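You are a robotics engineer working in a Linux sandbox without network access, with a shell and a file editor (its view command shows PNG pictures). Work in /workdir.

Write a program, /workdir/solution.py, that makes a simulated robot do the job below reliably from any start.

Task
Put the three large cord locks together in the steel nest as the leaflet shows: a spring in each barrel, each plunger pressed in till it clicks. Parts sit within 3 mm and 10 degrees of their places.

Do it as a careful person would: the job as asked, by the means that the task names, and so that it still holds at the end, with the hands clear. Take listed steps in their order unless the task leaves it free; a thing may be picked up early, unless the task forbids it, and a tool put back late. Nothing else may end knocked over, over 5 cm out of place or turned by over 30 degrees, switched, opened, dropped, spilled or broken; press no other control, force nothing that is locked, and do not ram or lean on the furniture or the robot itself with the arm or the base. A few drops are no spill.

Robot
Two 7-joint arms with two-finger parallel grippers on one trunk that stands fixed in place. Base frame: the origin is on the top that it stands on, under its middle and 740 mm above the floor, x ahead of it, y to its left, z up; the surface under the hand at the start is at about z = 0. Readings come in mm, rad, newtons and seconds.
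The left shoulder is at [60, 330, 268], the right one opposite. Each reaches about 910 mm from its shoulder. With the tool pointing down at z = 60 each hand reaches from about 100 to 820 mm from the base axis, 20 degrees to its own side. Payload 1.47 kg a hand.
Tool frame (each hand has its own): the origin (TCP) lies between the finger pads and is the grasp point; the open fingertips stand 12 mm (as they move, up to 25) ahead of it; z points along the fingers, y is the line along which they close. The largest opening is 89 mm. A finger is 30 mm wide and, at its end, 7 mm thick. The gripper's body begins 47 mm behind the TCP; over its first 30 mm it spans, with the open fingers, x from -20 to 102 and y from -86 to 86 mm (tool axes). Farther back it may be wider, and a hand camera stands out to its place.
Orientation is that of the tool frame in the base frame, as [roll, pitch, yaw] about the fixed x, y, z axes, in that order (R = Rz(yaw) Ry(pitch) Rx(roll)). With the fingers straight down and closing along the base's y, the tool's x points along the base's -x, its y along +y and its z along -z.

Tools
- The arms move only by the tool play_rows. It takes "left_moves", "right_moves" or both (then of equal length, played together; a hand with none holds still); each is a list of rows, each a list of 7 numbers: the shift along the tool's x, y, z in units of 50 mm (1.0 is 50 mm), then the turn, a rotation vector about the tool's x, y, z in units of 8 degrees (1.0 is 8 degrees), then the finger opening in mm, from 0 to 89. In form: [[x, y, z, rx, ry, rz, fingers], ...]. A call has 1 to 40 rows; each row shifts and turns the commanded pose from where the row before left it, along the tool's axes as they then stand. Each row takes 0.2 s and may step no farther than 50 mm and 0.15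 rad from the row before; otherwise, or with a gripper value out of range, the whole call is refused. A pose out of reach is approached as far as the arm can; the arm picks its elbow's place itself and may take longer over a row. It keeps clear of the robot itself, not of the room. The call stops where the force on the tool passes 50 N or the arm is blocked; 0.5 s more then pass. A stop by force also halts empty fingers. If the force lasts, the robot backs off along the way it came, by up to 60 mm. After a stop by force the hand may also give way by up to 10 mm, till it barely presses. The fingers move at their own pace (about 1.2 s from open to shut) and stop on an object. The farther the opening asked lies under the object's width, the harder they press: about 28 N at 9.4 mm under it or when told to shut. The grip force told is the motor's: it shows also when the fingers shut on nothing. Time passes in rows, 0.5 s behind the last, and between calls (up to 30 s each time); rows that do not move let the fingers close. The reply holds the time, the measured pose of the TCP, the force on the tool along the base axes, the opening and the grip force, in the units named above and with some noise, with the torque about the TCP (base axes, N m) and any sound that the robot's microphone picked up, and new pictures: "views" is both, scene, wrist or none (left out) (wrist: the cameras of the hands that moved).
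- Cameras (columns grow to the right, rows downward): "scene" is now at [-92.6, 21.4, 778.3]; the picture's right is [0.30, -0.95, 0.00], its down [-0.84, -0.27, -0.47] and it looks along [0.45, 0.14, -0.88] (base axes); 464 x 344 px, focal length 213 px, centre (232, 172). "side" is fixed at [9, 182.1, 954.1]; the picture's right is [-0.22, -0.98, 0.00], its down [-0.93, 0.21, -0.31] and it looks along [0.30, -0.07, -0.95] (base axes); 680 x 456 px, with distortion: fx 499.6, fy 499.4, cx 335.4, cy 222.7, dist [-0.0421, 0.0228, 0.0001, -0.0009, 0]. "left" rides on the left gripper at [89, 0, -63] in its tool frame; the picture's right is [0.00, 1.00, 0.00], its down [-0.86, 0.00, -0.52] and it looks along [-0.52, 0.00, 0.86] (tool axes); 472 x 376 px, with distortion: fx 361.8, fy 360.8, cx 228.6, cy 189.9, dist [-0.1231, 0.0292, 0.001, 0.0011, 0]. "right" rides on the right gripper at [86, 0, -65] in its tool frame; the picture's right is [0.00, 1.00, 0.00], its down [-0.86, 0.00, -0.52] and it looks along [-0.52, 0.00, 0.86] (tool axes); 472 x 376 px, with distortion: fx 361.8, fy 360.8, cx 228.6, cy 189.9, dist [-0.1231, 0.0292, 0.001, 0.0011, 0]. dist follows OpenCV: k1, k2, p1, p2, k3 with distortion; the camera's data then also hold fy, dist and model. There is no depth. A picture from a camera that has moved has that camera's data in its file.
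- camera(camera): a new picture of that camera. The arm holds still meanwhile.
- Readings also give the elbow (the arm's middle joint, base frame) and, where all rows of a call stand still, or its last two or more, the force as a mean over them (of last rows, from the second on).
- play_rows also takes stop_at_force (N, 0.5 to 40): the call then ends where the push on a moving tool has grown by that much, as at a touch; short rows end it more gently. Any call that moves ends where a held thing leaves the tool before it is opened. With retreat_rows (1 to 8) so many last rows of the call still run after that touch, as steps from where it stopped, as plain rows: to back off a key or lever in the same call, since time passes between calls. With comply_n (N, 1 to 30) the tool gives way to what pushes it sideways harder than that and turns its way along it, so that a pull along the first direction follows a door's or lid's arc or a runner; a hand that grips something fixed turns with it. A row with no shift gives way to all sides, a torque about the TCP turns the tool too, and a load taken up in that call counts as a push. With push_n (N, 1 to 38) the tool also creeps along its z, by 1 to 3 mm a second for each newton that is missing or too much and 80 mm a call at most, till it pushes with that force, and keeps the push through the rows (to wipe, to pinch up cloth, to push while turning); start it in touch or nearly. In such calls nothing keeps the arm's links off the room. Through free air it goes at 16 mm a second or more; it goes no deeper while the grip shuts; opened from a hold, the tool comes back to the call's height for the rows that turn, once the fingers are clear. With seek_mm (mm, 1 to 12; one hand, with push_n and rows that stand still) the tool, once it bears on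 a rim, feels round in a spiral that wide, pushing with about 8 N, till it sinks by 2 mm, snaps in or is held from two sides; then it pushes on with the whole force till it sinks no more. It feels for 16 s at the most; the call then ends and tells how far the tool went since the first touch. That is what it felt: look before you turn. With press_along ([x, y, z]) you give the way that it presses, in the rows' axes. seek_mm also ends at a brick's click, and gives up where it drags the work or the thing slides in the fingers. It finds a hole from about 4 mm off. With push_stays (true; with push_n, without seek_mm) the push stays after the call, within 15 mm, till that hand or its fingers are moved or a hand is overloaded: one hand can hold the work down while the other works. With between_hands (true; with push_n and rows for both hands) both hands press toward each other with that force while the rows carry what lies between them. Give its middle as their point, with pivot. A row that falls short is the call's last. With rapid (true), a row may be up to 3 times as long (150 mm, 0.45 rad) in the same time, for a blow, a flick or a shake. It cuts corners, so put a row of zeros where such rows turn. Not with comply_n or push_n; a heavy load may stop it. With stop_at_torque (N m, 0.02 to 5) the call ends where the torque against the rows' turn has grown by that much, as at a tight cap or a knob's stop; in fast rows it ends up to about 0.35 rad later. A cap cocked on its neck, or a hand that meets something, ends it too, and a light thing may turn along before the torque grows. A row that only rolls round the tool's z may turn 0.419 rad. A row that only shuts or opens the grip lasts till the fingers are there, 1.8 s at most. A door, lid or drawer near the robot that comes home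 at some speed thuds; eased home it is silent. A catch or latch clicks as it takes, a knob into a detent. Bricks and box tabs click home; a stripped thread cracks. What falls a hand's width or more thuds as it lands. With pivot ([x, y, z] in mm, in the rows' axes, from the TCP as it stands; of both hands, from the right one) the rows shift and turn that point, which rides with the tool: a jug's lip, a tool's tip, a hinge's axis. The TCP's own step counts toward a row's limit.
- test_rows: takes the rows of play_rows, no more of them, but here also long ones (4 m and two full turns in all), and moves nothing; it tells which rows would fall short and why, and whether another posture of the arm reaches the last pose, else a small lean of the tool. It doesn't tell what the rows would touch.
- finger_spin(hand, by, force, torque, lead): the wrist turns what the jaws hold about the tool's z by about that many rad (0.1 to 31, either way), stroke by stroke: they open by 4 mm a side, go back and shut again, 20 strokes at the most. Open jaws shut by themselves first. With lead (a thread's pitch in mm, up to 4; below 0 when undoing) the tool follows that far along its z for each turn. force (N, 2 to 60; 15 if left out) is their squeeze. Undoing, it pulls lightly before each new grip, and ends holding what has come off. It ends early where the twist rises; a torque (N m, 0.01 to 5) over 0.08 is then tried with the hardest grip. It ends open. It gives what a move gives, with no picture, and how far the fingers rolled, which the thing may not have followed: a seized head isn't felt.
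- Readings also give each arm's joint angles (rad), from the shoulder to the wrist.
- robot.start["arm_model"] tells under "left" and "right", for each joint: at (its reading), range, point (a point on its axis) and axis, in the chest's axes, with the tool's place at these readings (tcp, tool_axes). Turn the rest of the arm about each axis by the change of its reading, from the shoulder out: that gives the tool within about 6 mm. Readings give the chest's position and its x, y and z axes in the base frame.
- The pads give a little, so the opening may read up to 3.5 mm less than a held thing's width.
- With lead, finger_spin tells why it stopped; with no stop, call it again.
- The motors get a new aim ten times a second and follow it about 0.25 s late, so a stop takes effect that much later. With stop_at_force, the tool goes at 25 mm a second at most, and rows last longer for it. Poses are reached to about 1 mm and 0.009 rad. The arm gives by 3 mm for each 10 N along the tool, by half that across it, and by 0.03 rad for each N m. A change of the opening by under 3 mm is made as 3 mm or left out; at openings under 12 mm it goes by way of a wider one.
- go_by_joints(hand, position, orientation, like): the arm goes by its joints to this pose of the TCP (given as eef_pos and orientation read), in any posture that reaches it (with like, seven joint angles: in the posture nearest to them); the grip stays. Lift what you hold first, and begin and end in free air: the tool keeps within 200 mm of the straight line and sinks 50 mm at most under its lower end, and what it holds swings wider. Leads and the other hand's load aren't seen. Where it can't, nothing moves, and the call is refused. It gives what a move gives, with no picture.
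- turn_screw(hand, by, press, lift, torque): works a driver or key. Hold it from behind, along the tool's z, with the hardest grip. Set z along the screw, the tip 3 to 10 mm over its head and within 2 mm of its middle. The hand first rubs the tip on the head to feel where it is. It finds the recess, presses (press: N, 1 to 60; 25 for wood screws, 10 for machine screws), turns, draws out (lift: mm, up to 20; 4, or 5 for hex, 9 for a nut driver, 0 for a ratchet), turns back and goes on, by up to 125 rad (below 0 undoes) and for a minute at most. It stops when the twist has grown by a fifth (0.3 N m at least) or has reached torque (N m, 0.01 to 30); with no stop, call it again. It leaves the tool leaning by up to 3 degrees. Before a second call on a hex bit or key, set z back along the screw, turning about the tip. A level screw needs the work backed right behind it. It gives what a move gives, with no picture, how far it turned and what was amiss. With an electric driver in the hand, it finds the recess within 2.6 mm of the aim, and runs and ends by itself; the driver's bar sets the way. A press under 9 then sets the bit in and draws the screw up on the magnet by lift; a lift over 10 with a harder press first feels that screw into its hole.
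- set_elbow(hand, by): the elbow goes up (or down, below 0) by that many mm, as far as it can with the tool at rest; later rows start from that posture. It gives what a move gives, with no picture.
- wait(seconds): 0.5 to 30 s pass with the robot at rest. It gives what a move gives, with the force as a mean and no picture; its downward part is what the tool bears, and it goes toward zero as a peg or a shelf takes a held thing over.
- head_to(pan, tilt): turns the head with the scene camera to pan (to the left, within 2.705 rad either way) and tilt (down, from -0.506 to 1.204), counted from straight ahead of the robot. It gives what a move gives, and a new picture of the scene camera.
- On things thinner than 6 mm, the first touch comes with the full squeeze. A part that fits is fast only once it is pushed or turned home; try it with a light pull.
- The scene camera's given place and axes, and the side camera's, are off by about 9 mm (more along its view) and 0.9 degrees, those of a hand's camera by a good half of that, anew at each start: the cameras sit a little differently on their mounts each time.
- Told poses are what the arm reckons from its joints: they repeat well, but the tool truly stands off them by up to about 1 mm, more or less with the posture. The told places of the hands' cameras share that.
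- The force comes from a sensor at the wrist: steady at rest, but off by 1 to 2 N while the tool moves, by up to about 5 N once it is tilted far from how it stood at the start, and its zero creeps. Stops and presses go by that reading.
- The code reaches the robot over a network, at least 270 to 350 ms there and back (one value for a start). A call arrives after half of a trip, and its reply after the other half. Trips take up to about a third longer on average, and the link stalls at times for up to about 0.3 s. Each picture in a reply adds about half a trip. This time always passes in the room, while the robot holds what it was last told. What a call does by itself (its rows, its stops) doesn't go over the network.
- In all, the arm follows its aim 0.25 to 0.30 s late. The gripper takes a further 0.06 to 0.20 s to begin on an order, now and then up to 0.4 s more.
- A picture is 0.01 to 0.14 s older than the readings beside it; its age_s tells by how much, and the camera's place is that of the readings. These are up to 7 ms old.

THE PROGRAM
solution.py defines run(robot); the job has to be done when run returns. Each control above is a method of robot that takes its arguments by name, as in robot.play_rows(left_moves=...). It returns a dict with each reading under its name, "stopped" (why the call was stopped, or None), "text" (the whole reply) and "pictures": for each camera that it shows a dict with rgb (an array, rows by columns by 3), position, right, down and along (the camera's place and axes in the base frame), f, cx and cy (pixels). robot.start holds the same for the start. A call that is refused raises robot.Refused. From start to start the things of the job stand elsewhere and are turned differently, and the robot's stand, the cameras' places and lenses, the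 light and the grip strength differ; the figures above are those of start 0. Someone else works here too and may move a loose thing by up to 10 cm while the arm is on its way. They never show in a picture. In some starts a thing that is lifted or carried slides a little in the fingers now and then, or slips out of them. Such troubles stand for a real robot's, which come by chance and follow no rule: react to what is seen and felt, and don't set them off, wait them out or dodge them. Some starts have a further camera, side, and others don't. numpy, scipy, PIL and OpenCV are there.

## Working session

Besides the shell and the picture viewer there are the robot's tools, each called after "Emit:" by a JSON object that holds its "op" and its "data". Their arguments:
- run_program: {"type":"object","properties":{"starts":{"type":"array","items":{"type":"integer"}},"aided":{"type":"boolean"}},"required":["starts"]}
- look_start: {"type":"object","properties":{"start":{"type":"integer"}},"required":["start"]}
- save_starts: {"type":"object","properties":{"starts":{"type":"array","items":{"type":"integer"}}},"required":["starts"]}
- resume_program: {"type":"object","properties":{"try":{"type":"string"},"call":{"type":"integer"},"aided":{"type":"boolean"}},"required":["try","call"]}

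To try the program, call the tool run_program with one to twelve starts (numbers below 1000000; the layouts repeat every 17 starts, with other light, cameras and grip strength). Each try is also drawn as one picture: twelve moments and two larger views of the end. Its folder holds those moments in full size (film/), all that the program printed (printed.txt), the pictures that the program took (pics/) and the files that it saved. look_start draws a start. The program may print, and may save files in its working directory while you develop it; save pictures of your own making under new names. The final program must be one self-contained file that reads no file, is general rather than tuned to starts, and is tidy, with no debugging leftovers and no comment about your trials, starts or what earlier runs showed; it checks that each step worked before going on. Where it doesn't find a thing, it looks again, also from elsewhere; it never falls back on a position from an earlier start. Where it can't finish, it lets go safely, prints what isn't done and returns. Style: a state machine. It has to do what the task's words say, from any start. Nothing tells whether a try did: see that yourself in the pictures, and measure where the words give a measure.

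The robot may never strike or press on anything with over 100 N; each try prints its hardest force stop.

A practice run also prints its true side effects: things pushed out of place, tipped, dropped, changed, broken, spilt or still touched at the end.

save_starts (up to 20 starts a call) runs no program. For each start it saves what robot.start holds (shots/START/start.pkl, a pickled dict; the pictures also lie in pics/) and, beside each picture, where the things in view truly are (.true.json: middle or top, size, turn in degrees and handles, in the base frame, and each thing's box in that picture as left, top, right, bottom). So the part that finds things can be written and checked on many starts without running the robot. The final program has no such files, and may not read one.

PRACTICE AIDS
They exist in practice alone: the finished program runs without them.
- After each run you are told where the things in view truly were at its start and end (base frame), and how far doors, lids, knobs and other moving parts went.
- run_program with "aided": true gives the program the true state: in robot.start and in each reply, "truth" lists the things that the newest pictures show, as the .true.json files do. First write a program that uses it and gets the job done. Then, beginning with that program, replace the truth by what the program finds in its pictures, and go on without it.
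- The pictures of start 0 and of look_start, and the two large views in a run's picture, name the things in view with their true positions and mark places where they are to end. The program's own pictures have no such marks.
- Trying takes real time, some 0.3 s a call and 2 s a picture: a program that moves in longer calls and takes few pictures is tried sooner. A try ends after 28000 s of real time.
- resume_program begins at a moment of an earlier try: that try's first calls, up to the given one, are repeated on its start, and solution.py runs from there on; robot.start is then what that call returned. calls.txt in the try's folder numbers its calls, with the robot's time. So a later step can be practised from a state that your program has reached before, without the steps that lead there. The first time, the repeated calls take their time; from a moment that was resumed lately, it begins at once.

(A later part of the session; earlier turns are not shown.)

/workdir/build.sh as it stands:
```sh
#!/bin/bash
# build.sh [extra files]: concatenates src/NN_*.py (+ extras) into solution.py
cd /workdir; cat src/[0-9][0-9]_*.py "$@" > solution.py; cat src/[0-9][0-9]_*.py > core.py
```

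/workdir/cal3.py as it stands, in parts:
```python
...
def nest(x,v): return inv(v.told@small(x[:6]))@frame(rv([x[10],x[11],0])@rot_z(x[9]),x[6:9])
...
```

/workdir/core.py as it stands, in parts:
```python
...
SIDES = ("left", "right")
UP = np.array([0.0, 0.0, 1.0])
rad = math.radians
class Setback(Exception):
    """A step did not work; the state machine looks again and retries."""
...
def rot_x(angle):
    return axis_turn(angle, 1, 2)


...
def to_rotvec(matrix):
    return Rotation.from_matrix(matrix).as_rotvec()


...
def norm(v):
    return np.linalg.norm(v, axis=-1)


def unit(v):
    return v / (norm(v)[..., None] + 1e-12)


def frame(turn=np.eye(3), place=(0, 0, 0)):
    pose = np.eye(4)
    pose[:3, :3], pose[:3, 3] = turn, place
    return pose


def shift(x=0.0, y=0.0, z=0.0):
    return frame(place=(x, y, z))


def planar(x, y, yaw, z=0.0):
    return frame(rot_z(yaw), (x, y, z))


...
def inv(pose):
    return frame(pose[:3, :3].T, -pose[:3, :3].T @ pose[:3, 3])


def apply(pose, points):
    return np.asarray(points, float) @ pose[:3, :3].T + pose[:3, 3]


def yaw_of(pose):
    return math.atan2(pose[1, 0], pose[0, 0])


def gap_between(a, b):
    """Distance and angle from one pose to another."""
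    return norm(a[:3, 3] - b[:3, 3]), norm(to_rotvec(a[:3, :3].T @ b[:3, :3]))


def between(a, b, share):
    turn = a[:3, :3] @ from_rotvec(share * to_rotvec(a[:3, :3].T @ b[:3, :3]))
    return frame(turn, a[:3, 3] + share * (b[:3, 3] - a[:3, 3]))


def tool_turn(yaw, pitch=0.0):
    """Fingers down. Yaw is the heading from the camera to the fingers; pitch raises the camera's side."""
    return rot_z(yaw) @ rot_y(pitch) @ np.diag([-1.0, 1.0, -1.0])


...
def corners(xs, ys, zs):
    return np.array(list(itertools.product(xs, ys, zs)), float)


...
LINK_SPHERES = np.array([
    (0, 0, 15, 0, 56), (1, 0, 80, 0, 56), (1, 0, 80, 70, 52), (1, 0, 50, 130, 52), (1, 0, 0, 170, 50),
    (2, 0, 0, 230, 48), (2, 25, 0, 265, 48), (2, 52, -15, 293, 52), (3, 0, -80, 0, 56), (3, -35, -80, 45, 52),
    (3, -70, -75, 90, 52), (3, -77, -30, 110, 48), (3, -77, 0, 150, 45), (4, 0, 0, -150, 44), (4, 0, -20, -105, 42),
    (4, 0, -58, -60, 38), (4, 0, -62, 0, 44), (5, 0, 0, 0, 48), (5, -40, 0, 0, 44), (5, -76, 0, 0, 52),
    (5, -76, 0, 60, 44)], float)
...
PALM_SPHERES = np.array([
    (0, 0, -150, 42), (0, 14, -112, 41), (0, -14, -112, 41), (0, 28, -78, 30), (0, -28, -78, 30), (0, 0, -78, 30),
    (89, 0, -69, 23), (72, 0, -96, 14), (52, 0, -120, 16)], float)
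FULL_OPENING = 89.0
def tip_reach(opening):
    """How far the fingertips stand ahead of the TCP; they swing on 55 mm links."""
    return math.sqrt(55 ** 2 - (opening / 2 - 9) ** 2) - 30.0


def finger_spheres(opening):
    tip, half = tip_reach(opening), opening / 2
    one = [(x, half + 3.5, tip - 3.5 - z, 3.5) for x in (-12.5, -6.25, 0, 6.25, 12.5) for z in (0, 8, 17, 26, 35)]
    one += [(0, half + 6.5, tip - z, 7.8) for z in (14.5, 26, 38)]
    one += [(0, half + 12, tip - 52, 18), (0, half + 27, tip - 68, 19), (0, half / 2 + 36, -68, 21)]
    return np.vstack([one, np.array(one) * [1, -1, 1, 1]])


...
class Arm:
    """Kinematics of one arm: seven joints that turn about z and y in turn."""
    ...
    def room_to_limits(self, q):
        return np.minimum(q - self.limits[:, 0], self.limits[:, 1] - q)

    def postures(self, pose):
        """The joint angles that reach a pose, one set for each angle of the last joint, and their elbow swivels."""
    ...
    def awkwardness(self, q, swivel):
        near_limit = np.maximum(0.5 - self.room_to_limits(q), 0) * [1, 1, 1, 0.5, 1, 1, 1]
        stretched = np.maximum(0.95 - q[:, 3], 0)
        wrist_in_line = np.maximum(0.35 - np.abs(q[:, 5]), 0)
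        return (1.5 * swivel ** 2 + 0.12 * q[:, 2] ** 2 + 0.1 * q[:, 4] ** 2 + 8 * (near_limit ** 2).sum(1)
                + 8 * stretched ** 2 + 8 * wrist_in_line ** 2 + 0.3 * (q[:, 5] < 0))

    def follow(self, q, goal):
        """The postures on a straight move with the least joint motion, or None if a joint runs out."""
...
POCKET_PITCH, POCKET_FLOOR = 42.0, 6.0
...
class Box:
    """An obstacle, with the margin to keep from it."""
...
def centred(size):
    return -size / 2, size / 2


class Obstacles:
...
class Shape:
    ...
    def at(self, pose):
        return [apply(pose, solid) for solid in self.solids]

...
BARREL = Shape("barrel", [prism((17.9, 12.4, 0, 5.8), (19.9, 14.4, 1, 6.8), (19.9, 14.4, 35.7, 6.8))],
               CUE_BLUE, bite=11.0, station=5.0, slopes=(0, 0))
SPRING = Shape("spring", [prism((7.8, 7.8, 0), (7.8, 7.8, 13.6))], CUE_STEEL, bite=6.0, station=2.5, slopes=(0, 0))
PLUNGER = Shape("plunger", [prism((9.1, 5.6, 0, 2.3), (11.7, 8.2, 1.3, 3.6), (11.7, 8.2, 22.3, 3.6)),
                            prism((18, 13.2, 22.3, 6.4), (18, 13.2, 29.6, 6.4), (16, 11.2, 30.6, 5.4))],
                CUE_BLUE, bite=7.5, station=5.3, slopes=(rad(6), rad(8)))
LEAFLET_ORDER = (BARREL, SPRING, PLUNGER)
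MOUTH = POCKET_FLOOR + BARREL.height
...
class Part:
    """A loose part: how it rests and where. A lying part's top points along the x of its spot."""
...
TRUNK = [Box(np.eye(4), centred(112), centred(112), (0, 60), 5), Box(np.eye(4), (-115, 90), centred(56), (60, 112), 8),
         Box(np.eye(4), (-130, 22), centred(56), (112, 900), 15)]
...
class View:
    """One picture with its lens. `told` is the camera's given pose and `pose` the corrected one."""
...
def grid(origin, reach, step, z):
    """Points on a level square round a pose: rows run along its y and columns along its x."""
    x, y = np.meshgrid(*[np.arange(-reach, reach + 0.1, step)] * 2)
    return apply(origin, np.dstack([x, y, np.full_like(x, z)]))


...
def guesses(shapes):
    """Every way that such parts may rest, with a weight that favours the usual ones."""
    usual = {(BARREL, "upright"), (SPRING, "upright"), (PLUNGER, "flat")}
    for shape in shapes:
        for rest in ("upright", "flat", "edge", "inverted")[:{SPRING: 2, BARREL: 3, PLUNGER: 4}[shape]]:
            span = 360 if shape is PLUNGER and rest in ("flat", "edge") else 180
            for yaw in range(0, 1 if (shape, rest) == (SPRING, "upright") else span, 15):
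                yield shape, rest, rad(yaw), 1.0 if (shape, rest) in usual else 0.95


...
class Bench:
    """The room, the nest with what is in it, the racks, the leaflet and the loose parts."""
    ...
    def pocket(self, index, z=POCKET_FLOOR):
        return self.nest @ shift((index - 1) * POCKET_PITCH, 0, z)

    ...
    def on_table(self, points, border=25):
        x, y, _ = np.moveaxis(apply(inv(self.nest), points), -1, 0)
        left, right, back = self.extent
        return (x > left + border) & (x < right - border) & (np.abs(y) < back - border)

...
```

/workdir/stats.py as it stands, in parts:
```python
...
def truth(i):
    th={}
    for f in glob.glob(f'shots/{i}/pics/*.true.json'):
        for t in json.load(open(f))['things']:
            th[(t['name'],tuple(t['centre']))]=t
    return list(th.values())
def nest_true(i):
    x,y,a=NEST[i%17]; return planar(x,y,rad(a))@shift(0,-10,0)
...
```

View /workdir/v/m.png

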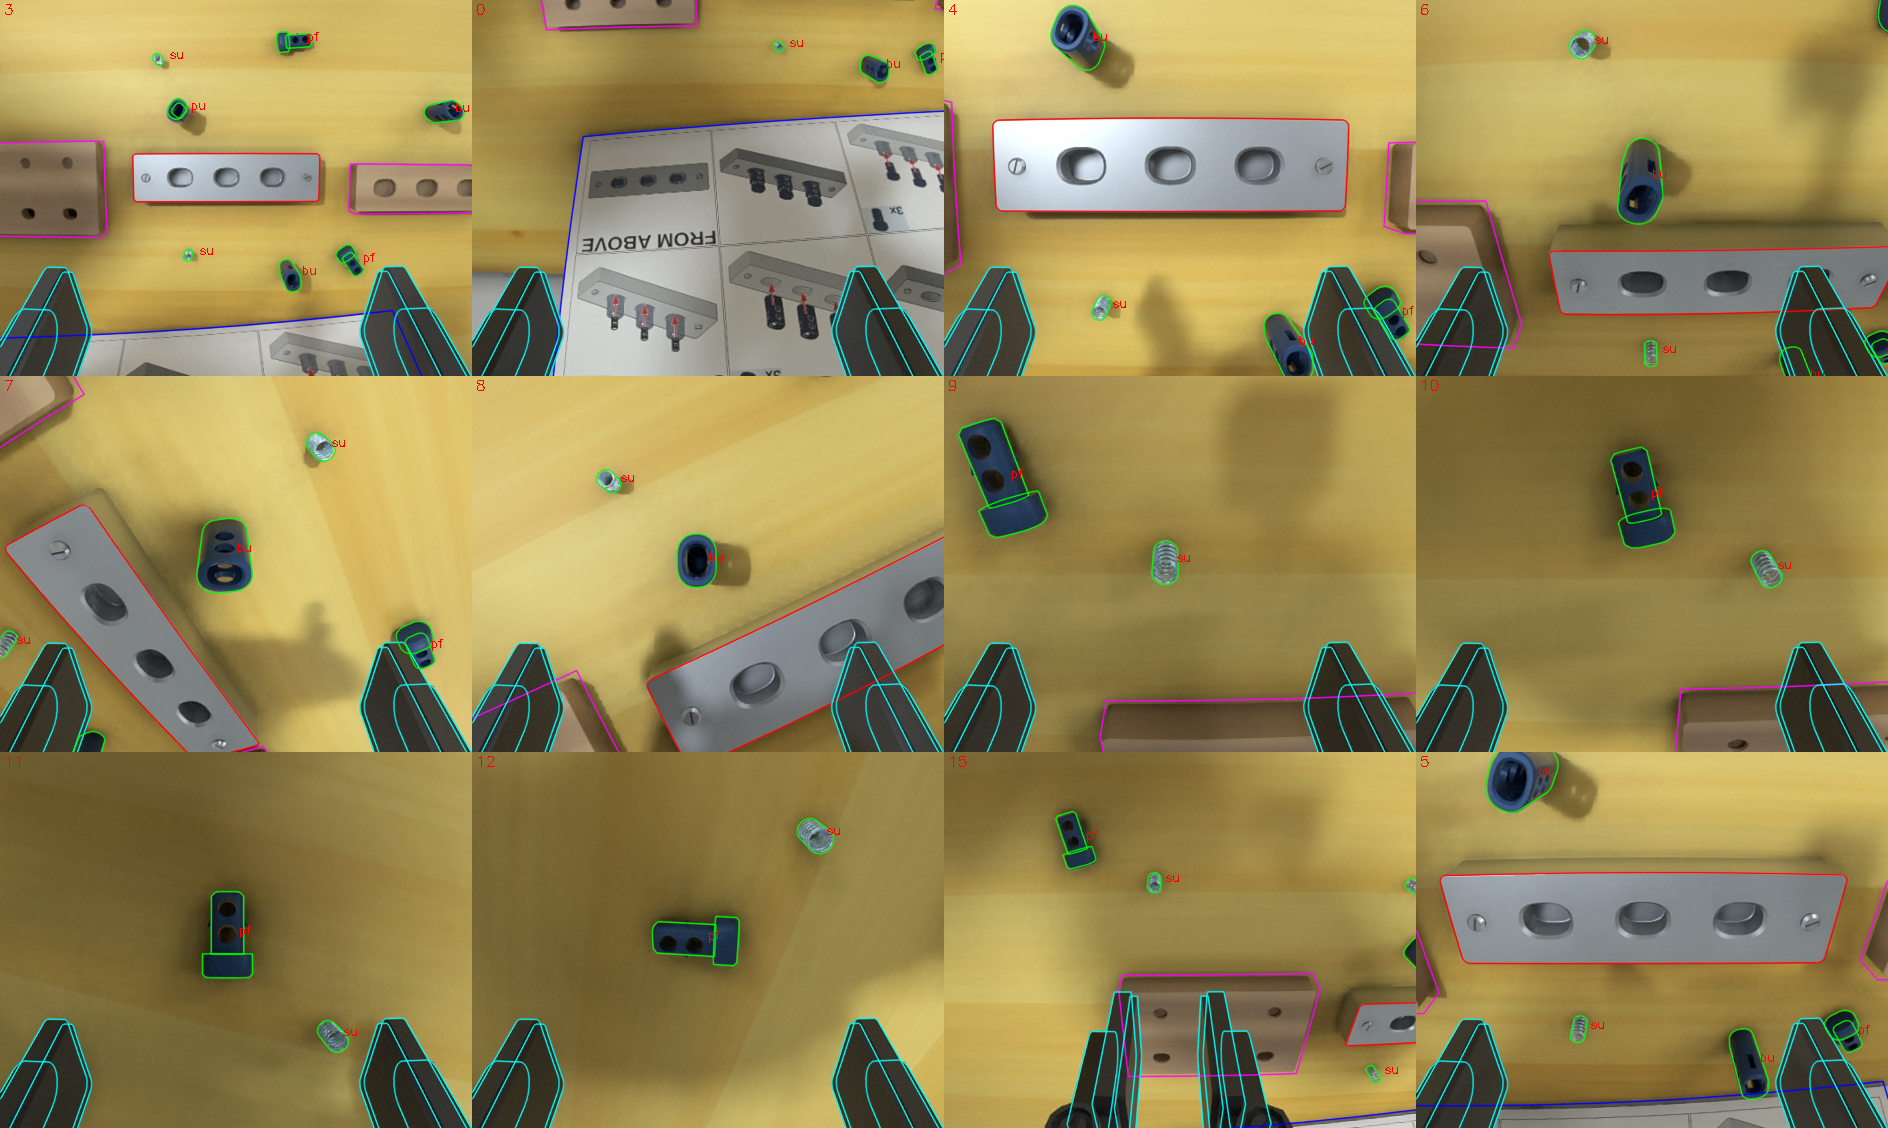

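```bash
cd /workdir && python3 - <<'E'
s=open('src/40_find.py').read()
s=s.replace('''    usual = {(BARREL, "upright"), (SPRING, "upright"), (PLUNGER, "flat")}
    for shape in shapes:
        for rest in ("upright", "flat", "edge", "inverted")[:{SPRING: 2, BARREL: 3, PLUNGER: 4}[shape]]:
''','''    weights = {BARREL: {"upright": 1.0, "flat": 0.95, "edge": 0.95}, SPRING: {"upright": 1.0, "flat": 0.93},
               PLUNGER: {"flat": 1.0, "edge": 0.95, "inverted": 0.88, "upright": 0.85}}
    for shape in shapes:
        for rest, weight in weights[shape].items():
''').replace("rad(yaw), 1.0 if (shape, rest) in usual else 0.95","rad(yaw), weight")
open('src/40_find.py','w').write(s)
E
cat > src/60_hand.py <<'E'
# ---------------------------------------------------------------- moving a hand

LINK_MARGIN, PALM_MARGIN, TRAVEL_MARGIN = 14.0, 4.0, 10.0
TRAVEL_FLOOR = Box(np.eye(4), centred(4000), centred(4000), (-500, 38), 0)
BALL = 1.1 * unit(np.array([p for p in itertools.product((-1, 0, 1), repeat=3) if any(p)], float))


def tool_spheres(opening, load=None):
    """Spheres round the gripper, and round the part that it holds, in the tool frame."""
    spheres = [PALM_SPHERES + [0, 0, 0, PALM_MARGIN], finger_spheres(opening)]
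    if load:
        along = np.outer([0.2, 0.5, 0.8], UP) * load.shape.height
        spheres.append(np.c_[apply(load.in_tool, along), np.full(3, load.shape.length / 2 + 1)])
    return np.vstack(spheres)


def raised(pose, height):
    return shift(z=height) @ pose


@dataclass
class Load:
    shape: Shape
    in_tool: np.ndarray
    width: float


class Hand:
    """One arm with its gripper and camera. `readings` is shared by both hands and always holds the newest."""

    def __init__(self, robot, side, readings):
        self.robot, self.side, self.readings = robot, side, readings
        self.arm = Arm(robot.start, side)
        self.aim, self.grip, self.load = self.pose, FULL_OPENING, None
        self.mount = inv(self.pose) @ View(robot.start["pictures"][side]).told
        self.correction, self.calibrated = np.eye(4), False
        self.other = self.rest_posture = None
        self.foot = Box(shift(*self.arm.shoulder[:2]), centred(110), centred(110), (0, 230), 15)

    @property
    def pose(self):
        turn = Rotation.from_euler("xyz", self.readings[self.side + "_orientation"]).as_matrix()
        return frame(turn, self.readings[self.side + "_eef_pos"])

    @property
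    def q(self):
        return np.array(self.readings[self.side + "_joint angles"])

    @property
    def opening(self):
        return float(np.clip(self.readings[self.side + "_gripper_width"], 0, FULL_OPENING))

    @property
    def force(self):
        return np.array(self.readings[self.side + "_force"])

    @property
    def spheres(self):
        return tool_spheres(self.opening, self.load)

    def body(self, q):
        """Spheres round the whole arm in a posture, in the base frame."""
        fingers = [(0, y * (self.opening / 2 + 12), z, 30) for y in (-1, 1) for z in (0, -45)]
        return np.column_stack(self.arm.spheres(q, np.vstack([PALM_SPHERES, fingers])))

    # ---- commands

    def call(self, control, **arguments):
        try:
            reply = getattr(self.robot, control)(**arguments)
        except self.robot.Refused as refusal:
            raise Setback(f"{control} was refused: {refusal}") from refusal
        self.readings.update(reply)
        return reply

    def glide(self, goal, step=35.0, **options):
        """Move the tool along a straight line, `step` mm a row; gives the reply."""
        start = self.aim
        distance, angle = gap_between(start, goal)
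        count = max(1, math.ceil(max(distance / step, angle / 0.12)))
        poses = [between(start, goal, k / count) for k in range(count + 1)]
        moves = [inv(a) @ b for a, b in zip(poses, poses[1:])]
        rows = [np.r_[move[:3, 3] / 50, to_rotvec(move[:3, :3]) / rad(8), self.grip].tolist() for move in moves]
        for first in range(0, count, 40):
            reply = self.call("play_rows", **{self.side + "_moves": rows[first:first + 40]}, **options)
            self.aim = poses[min(first + 40, count)]
            if reply["stopped"] or gap_between(self.pose, self.aim)[0] > 15:
                self.aim = self.pose
                break
        return reply

    def move(self, goal, step=35.0):
        """A glide through free air, which has to arrive."""
        reply = self.glide(goal, step)
        distance, angle = gap_between(self.pose, goal)
        if reply["stopped"] or distance > 4 or angle > 0.05:
            self.aim = self.pose
            raise Setback(f"the {self.side} hand fell short: {reply['stopped']}")

    def feel(self, goal, force, step):
        """Glide until the tool meets something; tells whether it did."""
        return bool(self.glide(goal, step, stop_at_force=force)["stopped"])

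    def set_fingers(self, opening):
        if opening != self.grip:
            self.grip = float(opening)
            self.glide(self.aim)

    def swing(self, q):
        goal = self.arm.pose(q)
        reply = self.call("go_by_joints", hand=self.side, position=goal[:3, 3].tolist(), like=q.tolist(),
                          orientation=Rotation.from_matrix(goal[:3, :3]).as_euler("xyz").tolist())
        self.aim = goal
        if reply["stopped"] or gap_between(self.pose, goal)[0] > 6:
            self.aim = self.pose
            raise Setback(f"the {self.side} hand did not arrive: {reply['stopped']}")

    def look(self):
        view = View(self.call("camera", camera=self.side)["pictures"][self.side], self)
        arms = np.vstack([self.other.body(self.other.q), self.body(self.q)[:13]])
        view.robot_solids = [s[:3] + s[3] * BALL for s in arms] + [b.corners for b in (*TRUNK, self.foot, self.other.foot)]
        if self.load:
            view.load_solids = self.load.shape.at(view.tool @ self.load.in_tool)
        return view

    # ---- planning

    def obstacles(self, boxes, other_posture=None):
        other = self.other.body(self.other.q if other_posture is None else other_posture)
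        return Obstacles([*boxes, self.other.foot], other + [0, 0, 0, 15])

    def link_room(self, q, obstacles):
        """The room that postures leave round the arm's links, and between the gripper and its own arm."""
        centres, radii = self.arm.spheres(q, np.vstack([PALM_SPHERES, (0, 0, -10, 45)]))
        links = len(LINK_SPHERES)
        room = obstacles.room(centres[..., 2:links, :], radii[2:links] + LINK_MARGIN)
        to_self = norm(centres[..., links:, None, :] - centres[..., None, :15, :]) - radii[links:, None] - radii[:15]
        to_foot = Obstacles([self.foot]).room(centres[..., 13:, :], radii[13:])
        return np.minimum(np.minimum(room, to_foot), to_self.min((-1, -2)) - 8)

    def posture_for(self, poses, obstacles):
        """The best posture at the first pose from which the arm can glide through the others, and its cost."""
        q, swivel = self.arm.postures(poses[0])
        cost = self.arm.awkwardness(q, swivel) + 0.15 * np.abs(q - self.q).max(1, initial=0)
        order = np.argsort(cost)[:120]
        q, cost = q[order], cost[order]
        room = self.link_room(q, obstacles) if len(q) else cost
        cost = np.where(room > 0, cost + 0.02 * np.maximum(25 - room, 0), np.inf)
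        for _ in range(3):
            if not np.isfinite(cost).any():
                break
            best = cost.argmin()
            if self.can_glide(q[best], poses[1:], obstacles):
                return q[best], cost[best]
            cost[np.abs(q - q[best]).max(1) < 0.25] = np.inf
        return None, np.inf

    def can_glide(self, q, poses, obstacles):
        for pose in poses:
            path = self.arm.follow(q, pose)
            if path is None or abs(path[-1, 6]) > 2.85 or self.link_room(path, obstacles).min() < 0:
                return False
            q = path[-1]
        return True

    def can_swing(self, a, b, obstacles, for_tool):
        """Whether the straight line between two postures is free; ends that lie near things may be left and met."""
        span = np.abs(b - a).max()
        share = np.linspace(0, 1, 3 + int(span / 0.04))
        path = a + share[:, None] * (b - a)
        centres, radii = self.arm.spheres(path, self.spheres)
        links = len(LINK_SPHERES)
        for room, margin in ((for_tool.room(centres[:, links:], radii[links:]), TRAVEL_MARGIN),
                             (self.link_room(path, obstacles), 0)):
            ease = np.minimum(room[0] + 25 * span * share, room[-1] + 25 * span * (1 - share))
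            if (room < np.minimum(margin, ease - 2)).any():
                return False
        return True

    def swing_in_parts(self, goal):
        """Swing along the straight line in joints, in pieces so short that the tool's way bends little."""
        start = self.q
        places = self.arm.links(start + np.linspace(0, 1, 11)[:, None] * (goal - start))[1][:, 6]
        bend = norm(places - np.linspace(places[0], places[-1], 11)).max()
        sag = min(places[0, 2], places[-1, 2]) - places[:, 2].min()
        if bend > 110 or sag > 25:
            self.swing_in_parts((start + goal) / 2)
            self.swing_in_parts(goal)
        else:
            self.swing(goal)

    def travel(self, goal, boxes):
        """Go to a posture, by way of others where the direct way is not free."""
        start = self.q
        if np.abs(goal - start).max() < 0.02:
            return
        obstacles, for_tool = self.obstacles(boxes), self.obstacles([*boxes, TRAVEL_FLOOR])
        chance, middle = np.random.default_rng(0), (start + goal) / 2
        back = np.eye(7)[1] * -self.arm.sign[1]
        routes = [[], *([middle + lift * back] for lift in (0.12, 0.25, 0.45)),
                  *([start + lift * back, goal + lift * back] for lift in (0.15, 0.3, 0.5, 0.7))]
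        for spread in np.linspace(0.1, 0.8, 150):
            stray = chance.normal(0, spread, 7) * [1, 0.5, 0.6, 0.7, 0.6, 0.7, 0.5] + 0.5 * spread * back
            routes += [[middle + stray], [start + stray, goal + stray]]
        for route in routes:
            if route:
                centres, radii = self.arm.spheres(np.array(route), self.spheres)
                room = np.minimum(for_tool.room(centres[:, len(LINK_SPHERES):], radii[len(LINK_SPHERES):]) - TRAVEL_MARGIN,
                                  self.link_room(np.array(route), obstacles))
                if room.min() < 0 or self.arm.room_to_limits(np.array(route)).min() < 0.15:
                    continue
            stops = [start, *route, goal]
            if all(self.can_swing(a, b, obstacles, for_tool) for a, b in zip(stops, stops[1:])):
                for stop in stops[1:]:
                    self.swing_in_parts(stop)
                return
        raise Setback(f"no free way for the {self.side} arm")

    def viewing_pose(self, point, distance, yaw, tilt):
        """The tool's pose with the camera aimed at a point, `tilt` away from straight down."""
        axis = self.mount[:3, 2]
        turn = tool_turn(yaw, math.atan2(-axis[0], axis[2]) - tilt)
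        return frame(turn, point - turn @ (self.mount[:3, 3] + distance * axis))


def tool_room(pose, spheres, obstacles):
    return obstacles.room(apply(pose, spheres[:, :3]), spheres[:, 3])


E
cat > src/70_plan.py <<'E'
# ---------------------------------------------------------------- planning a part's way

HOVER_OVER_TABLE, HOVER_OVER_NEST = 52.0, 72.0
FINGER_CORNER, FINGER_ROUNDING = 12.0, 3.85    # where the fingertip's corners are, and their radius
OPEN_TO_TAKE, OPEN_TO_LEAVE = 9.0, 5.0


@dataclass
class Grasp:
    pose: np.ndarray
    width: float
    cost: float


@dataclass
class Target:
    """Where to let a part go: the poses to try, lowest first. On the table it is also known as a resting part."""
    poses: list
    cost: float = 0.0
    resting: Part = None


@dataclass
class Plan:
    hand: Hand
    part: Part
    grasp: Grasp
    target: Target
    release: np.ndarray    # the part's pose when it is let go
    cost: float


def pinch_pose(point, yaw, pitch, across, width):
    """The tool's pose with `point` just behind the fingertips, `across` from their middle."""
    turn = tool_turn(yaw, pitch)
    return frame(turn, point - turn @ [across, 0, tip_reach(width) - FINGER_ROUNDING])


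def grasps(part):
    """The ways to pinch a resting part."""
    shape, heading = part.shape, yaw_of(part.spot)
    if part.lying:
        width = shape.length if part.rest == "flat" else shape.width
        level = FINGER_ROUNDING + 0.8
        for end in (0, 1) if shape is SPRING else (0,):
            point = apply(part.pose, UP * (shape.station if end else shape.height - shape.station))
            for turn, pitch, cost in ((0, 55, 0), (0, 63, 0.3), (0, 47, 0.3), (0, 73, 1.2), (1, -30, 2)):
                yield Grasp(pinch_pose(np.r_[point[:2], level], heading + (turn + end) * np.pi, rad(pitch),
                                       -math.copysign(FINGER_CORNER, pitch), width), width, cost)
        point = apply(part.pose, UP * shape.height * (0.86 if shape is PLUNGER else 0.5))
        for turn, (pitch, across, cost) in itertools.product((0, 1), (
                (0, 0, 0), (0, 8, 0.3), (0, -8, 0.3), (20, -FINGER_CORNER, 0.6), (-20, FINGER_CORNER, 0.6))):
            yield Grasp(pinch_pose(np.r_[point[:2], level], heading + turn * np.pi, rad(pitch), across, width), width, cost)
        return
    point = np.r_[part.spot[:2, 3], shape.height - shape.bite + FINGER_ROUNDING]
    for yaw in range(0, 360, 30 if shape is SPRING else 90):
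        lengthwise = shape is not SPRING and yaw % 180 != 0
        width = shape.length if lengthwise else shape.width
        if (shape, part.rest) == (PLUNGER, "inverted"):
            width = 11.7 if lengthwise else 8.2
        for pitch, across, cost in ((0, 0, 0), (0, 8, 0.4), (0, -8, 0.4), (15, -6, 0.5), (-15, 6, 0.5),
                                    (32, -10, 1.2), (-32, 10, 1.2)):
            yield Grasp(pinch_pose(point, heading + rad(yaw), rad(pitch), across, width), width, cost + 2.0 * lengthwise)


def nest_targets(bench, part, pocket, grasp):
    """Where a part so grasped may be let go in a pocket."""
    if part.shape is not SPRING:
        levels = (POCKET_FLOOR, POCKET_FLOOR + 3, POCKET_FLOOR + 6) if part.shape is BARREL else (MOUTH - 10, MOUTH - 7)
        return [Target([bench.pocket(pocket, z) @ planar(0, 0, yaw) for z in levels]) for yaw in (0, np.pi)]
    # A spring is the same all round and from both ends; the fingers best close across the bore's narrow way.
    in_tool = inv(grasp.pose) @ part.pose
    stand = np.eye(4) if in_tool[2, 2] < 0 else frame(rot_x(np.pi), UP * SPRING.height)
    closing = inv(in_tool @ inv(stand))[:2, 1]
    across = np.pi / 2 - math.atan2(closing[1], closing[0])
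    return [Target([bench.pocket(pocket, MOUTH - depth) @ planar(0, 0, across + yaw) @ stand for depth in (6, 4, 2, -0.5)],
                   1.5 * math.sin(yaw) ** 2) for yaw in np.radians(np.arange(0, 360, 30))]


def hover(pose, level):
    """The tool's pose straight above, with the fingertips at a level."""
    lowest = apply(pose, corners((-16, 16), [0], [tip_reach(15)]))[:, 2].min()
    return raised(pose, max(level - lowest, 15))


def carrying_hover(pose, load, level):
    lowest = apply(pose @ load.in_tool, np.vstack(load.shape.solids))[:, 2].min()
    return hover(raised(pose, max(level - lowest - 15, 0)), level)


class Planner:
    """Finds hands, grasps and places that are within reach and clear of everything."""

    def __init__(self, bench, hands):
        self.bench, self.hands = bench, hands
        self.chance, self.doubt = np.random.default_rng(1), 0.0

    def whim(self):
        """A chance cost, which grows with the setbacks so that a failed choice is not made over and over."""
        return self.doubt * self.chance.random()

    def approach(self, hand, pose, above, opening, obstacles, load=None):
        """The posture to hover in, and its cost, if the tool can come straight down from there to a pose."""
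        fingers = tool_spheres(opening)
        if pose[2, 2] > -0.25 or min(tool_room(between(pose, above, s), fingers, obstacles) for s in (0, 0.3, 0.6)) < 0:
            return None, np.inf
        if tool_room(above, tool_spheres(opening, load), obstacles) < 3:
            return None, np.inf
        return hand.posture_for([above, pose], obstacles)

    def landing(self, hand, load, target, obstacles):
        """The lowest of a target's poses that the hand can bring its load to, the posture above it and the cost."""
        fingers = tool_spheres(load.width + OPEN_TO_LEAVE)
        for rank, release in enumerate(target.poses):
            pose = release @ inv(load.in_tool)
            if tool_room(pose, fingers, obstacles) >= 0:
                above = carrying_hover(pose, load, HOVER_OVER_TABLE if target.resting else HOVER_OVER_NEST)
                q, cost = self.approach(hand, pose, above, load.width + OPEN_TO_LEAVE, obstacles, load)
                return release, q, cost + target.cost + 0.4 * rank
        return None, None, np.inf

    def best(self, part, targets, hands, lifted, bias=lambda hand, grasp: 0.0):
        """The cheapest plan that takes a part to one of `targets(grasp)`, or None."""
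        boxes, best = self.bench.boxes(without=lifted), None
        worlds = {hand: hand.obstacles(boxes, hand.other.rest_posture) for hand in hands}
        options = [(grasp.cost + bias(hand, grasp) + self.whim(), hand, grasp) for hand in hands for grasp in grasps(part)]
        for base, hand, grasp in sorted(options, key=lambda option: option[0]):
            if best and base + 0.6 > best.cost:
                break
            load, obstacles = Load(part.shape, inv(grasp.pose) @ part.pose, grasp.width), worlds[hand]
            upright = [t for t in targets(grasp) if (t.poses[0] @ inv(load.in_tool))[2, 2] < -0.25]
            above = hover(grasp.pose, HOVER_OVER_TABLE)
            cost = self.approach(hand, grasp.pose, above, grasp.width + OPEN_TO_TAKE, obstacles)[1] if upright else np.inf
            for target in sorted(upright, key=lambda target: target.cost):
                if base + cost + target.cost + 0.3 < (best.cost if best else np.inf):
                    release, _, more = self.landing(hand, load, target, obstacles)
                    if base + cost + more < (best.cost if best else np.inf):
                        best = Plan(hand, part, grasp, target, release, base + cost + more)
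        return best

    def direct(self, part, pocket, hands, lifted, bias=lambda hand, grasp: 0.0):
        return self.best(part, lambda grasp: nest_targets(self.bench, part, pocket, grasp), hands, lifted, bias)

    def free_spots(self, lifted, room):
        """Places on the table with room all round, the handiest first."""
        obstacles = Obstacles(self.bench.boxes(without=lifted)[1:])
        spots = grid(self.bench.nest, 300, 30, 10).reshape(-1, 3)
        spots = spots[self.bench.on_table(spots, 120)]
        gaps = obstacles.room(spots[:, None], np.zeros(1))
        cost = norm(spots - self.bench.nest[:3, 3]) - 2.5 * np.minimum(gaps, 70) + 2 * np.maximum(260 - norm(spots), 0)
        chosen = []
        for spot in spots[np.argsort(cost)][gaps[np.argsort(cost)] > room]:
            if all(norm(spot - other) > 70 for other in chosen):
                chosen.append(spot)
        return chosen

    def staged(self, part, pocket, hands, bias=lambda hand, grasp: 0.0):
        """A plan that sets a part down on the table so that it can go from there into the nest, or None."""
        rests = {BARREL: ["upright", "flat", "edge"], SPRING: ["upright", "flat"], PLUNGER: ["flat", "edge"]}[part.shape]
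        for spot in self.free_spots(part, 35)[:6]:
            targets = []
            for rest, yaw in itertools.product(rests, np.radians(np.arange(0, 360, 45))):
                resting = Part(part.shape, rest, planar(*spot[:2], yaw_of(self.bench.nest) + yaw), ends_known=True)
                onward = self.direct(resting, pocket, self.hands, part)
                if onward:
                    targets.append(Target([resting.pose], onward.cost, resting))
            plan = self.best(part, lambda grasp: [t for t in targets if level_jaws(grasp, part, t)], hands, part, bias)
            if plan:
                return plan
        return None

    def plan(self, part, pocket, hands, bias=lambda hand, grasp: 0.0):
        direct = self.direct(part, pocket, hands, part, bias)
        if direct and direct.cost < 6 + self.doubt:
            return direct
        staged = self.staged(part, pocket, hands, bias)
        return staged if staged and (not direct or staged.target.cost + 2 < direct.cost) else direct


def level_jaws(grasp, part, target):
    """Whether the fingers still close along a level line when the part has come to its target."""
    return abs((target.poses[0] @ inv(part.pose) @ grasp.pose)[2, 1]) < 0.05


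E
./build.sh
cat > t4.py <<'E'
from stats import *
import core,time,types,sys
class R:
    Refused=RuntimeError
def world(i):
    s=pickle.load(open(f'shots/{i}/start.pkl','rb')); r=R(); r.start=s; rd=dict(s)
    H=[Hand(r,h,rd) for h in SIDES]; H[0].other,H[1].other=H[1],H[0]
    b=Bench(nest_true(i),(-620,620,400)); seen=[]
    for t in truth(i)+truth(i+17):
        c=np.array(t['centre']); n=t['name'].split()[-1]; y=rad(t['yaw'])
        if any(n==m and norm(c-d)<5 for m,d in seen): continue
        seen.append((n,c))
        if n=='leaflet': b.leaflet=planar(c[0],c[1],y)@shift(y=-96.5)
        elif n=='rack': b.racks.append(Box(planar(c[0],c[1],y),centred(t['size'][0]+4),centred(t['size'][1]+4),(0,18),1.5))
        elif n=='barrel': b.loose.append(Part(BARREL,'upright' if t['tilt']<20 else 'edge',planar(c[0],c[1],y)))
        elif n=='spring':
            if c[2]<10: b.loose.append(Part(SPRING,'upright',planar(c[0],c[1],0)))
        else: b.loose.append(Part(PLUNGER,'flat',planar(c[0],c[1],y-np.pi/2)))
    return s,H,b
def rest_posture(hand,b):
    obstacles=Obstacles(b.boxes()+[hand.other.foot]); best=None
    for radius,az,z in itertools.product((260,330),np.radians(np.arange(-100,101,20)),(330,)):
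        p=hand.arm.shoulder*[1,1,0]+[radius*math.cos(az),radius*math.sin(az),z]
        for dy in (-1.5,1.5):
            pose=frame(tool_turn(az+dy),p)
            if tool_room(pose,tool_spheres(89),obstacles)<15: continue
            q,c=hand.posture_for([pose],obstacles)
            if q is None: continue
            c+=0.02*max(480-norm(p[:2]-b.nest[:2,3]),0)+0.02*max(330-p[1]*np.sign(hand.arm.shoulder[1]),0)+0.3*abs(az)
            if best is None or c<best[0]: best=c,q,p
    return best
if __name__=='__main__':
  for i in map(int,sys.argv[1:]):
    s,H,b=world(i); P=Planner(b,H)
    for h in H:
        c,h.rest_posture,p=rest_posture(h,b); print(i,h.side,'rest',p.round(),round(c,2),end=' | ')
    print(len(b.loose))
    for shape in LEAFLET_ORDER:
        for k,p in enumerate([p for p in b.loose if p.shape is shape]):
            t=time.time(); pl=P.plan(p,k%3,H)
            if pl:
                z=pl.grasp.pose[:3,2]
                print('  ',p,pl.hand.side,'cost %.1f grasp %.1f tilt %.0f'%(pl.cost,pl.grasp.cost,np.degrees(np.arccos(-z[2]))),'STAGED '+str(pl.target.resting)+' %.1f'%pl.target.cost if pl.target.resting else 'z %.1f'%pl.release[2,3],'%.1fs'%(time.time()-t))
            else: print('  ',p,'NONE %.1fs'%(time.time()-t))
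            b.loose.remove(p)
            b.stacks[k%3][shape]=shift((k%3-1)*42,0,{BARREL:6,SPRING:10,PLUNGER:30}[shape])
        for k in range(3): b.stacks[k][shape]=shift((k%3-1)*42,0,{BARREL:6,SPRING:10,PLUNGER:30}[shape])
E
python3 t4.py 0 1 2 15
```

```text
0 left rest [225. 616. 330.] 0.48 | 0 right rest [ 390. -330.  330.] 0.63 | 8
   barrel (upright) at (296, 327) right cost 0.6 grasp 0.0 tilt 0 z 6.0 0.1s
   barrel (upright) at (451, 184) right cost 0.4 grasp 0.0 tilt 0 z 6.0 0.1s
   barrel (upright) at (299, 83) left cost 0.5 grasp 0.0 tilt 0 z 6.0 0.0s
   spring (upright) at (434, 88) left cost 0.5 grasp 0.0 tilt 0 z 35.7 0.1s
   spring (upright) at (247, -108) left cost 0.6 grasp 0.0 tilt 0 z 35.7 0.1s
   plunger (flat) at (232, 188) left cost 1.1 grasp 0.0 tilt 55 z 31.7 0.1s
   plunger (flat) at (442, 247) left cost 1.5 grasp 0.0 tilt 0 STAGED plunger (flat) at (268, 125) 1.0 2.0s
   plunger (flat) at (220, -154) right cost 0.9 grasp 0.0 tilt 55 z 31.7 0.1s
1 left rest [320. 330. 330.] 0.76 | 1 right rest [ 117. -655.  330.] 0.83 | 7
   barrel (upright) at (210, 85) right cost 0.8 grasp 0.0 tilt 0 z 6.0 0.1s
   barrel (upright) at (159, -127) left cost 0.6 grasp 0.0 tilt 0 z 6.0 0.0s
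   barrel (upright) at (120, 51) left cost 2.1 grasp 1.2 tilt 32 z 6.0 0.1s
   spring (upright) at (346, -380) right cost 0.7 grasp 0.0 tilt 0 z 35.7 0.4s
   plunger (flat) at (334, 31) left cost 1.0 grasp 0.0 tilt 55 z 31.7 0.1s
   plunger (flat) at (346, -219) left cost 2.3 grasp 0.6 tilt 20 STAGED plunger (flat) at (168, -205) 1.0 1.5s
   plunger (flat) at (216, -55) left cost 3.2 grasp 0.6 tilt 20 STAGED plunger (flat) at (168, -205) 1.2 1.3s
2 left rest [370. 217. 330.] 7.26 | 2 right rest [ 225. -616.  330.] 0.46 | 9
   barrel (upright) at (304, -249) left cost 0.8 grasp 0.0 tilt 0 z 6.0 0.1s
   barrel (upright) at (360, -91) left cost 0.6 grasp 0.0 tilt 0 z 6.0 0.0s
   barrel (upright) at (194, -78) right cost 0.6 grasp 0.0 tilt 0 z 6.0 0.1s
   spring (upright) at (518, -169) left cost 0.4 grasp 0.0 tilt 0 z 35.7 0.0s
   spring (upright) at (460, -356) right cost 0.3 grasp 0.0 tilt 0 z 35.7 0.1s
   spring (upright) at (404, -120) right cost 0.5 grasp 0.0 tilt 0 z 35.7 0.1s
   plunger (flat) at (374, -286) right cost 4.4 grasp 0.0 tilt 55 z 31.7 0.2s
   plunger (flat) at (607, -268) right cost 3.5 grasp 0.6 tilt 20 z 31.7 0.1s
   plunger (flat) at (273, -120) left cost 1.9 grasp 0.0 tilt 0 STAGED plunger (flat) at (313, -217) 1.0 1.6s
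15 left rest [370. 217. 330.] 7.31 | 15 right rest [ 225. -616.  330.] 0.71 | 9
   barrel (edge) at (249, -1) right cost 2.1 grasp 0.0 tilt 0 STAGED barrel (edge) at (271, -175) 1.1 3.9s
   barrel (upright) at (409, -100) right cost 0.3 grasp 0.0 tilt 0 z 6.0 0.1s
   barrel (upright) at (445, -143) right cost 0.5 grasp 0.0 tilt 0 z 6.0 0.1s
   spring (upright) at (351, -80) left cost 1.0 grasp 0.4 tilt 0 z 35.7 0.3s
   spring (upright) at (482, -111) left cost 0.6 grasp 0.0 tilt 0 z 35.7 0.0s
   spring (upright) at (494, -396) right cost 0.4 grasp 0.0 tilt 0 z 35.7 0.2s
   plunger (flat) at (593, -228) right cost 1.7 grasp 0.0 tilt 0 STAGED plunger (flat) at (441, -90) 0.7 1.2s
   plunger (flat) at (543, -172) right cost 1.2 grasp 0.0 tilt 55 z 31.7 0.2s
   plunger (flat) at (340, -222) right cost 2.7 grasp 0.6 tilt 20 z 31.7 0.1s
```

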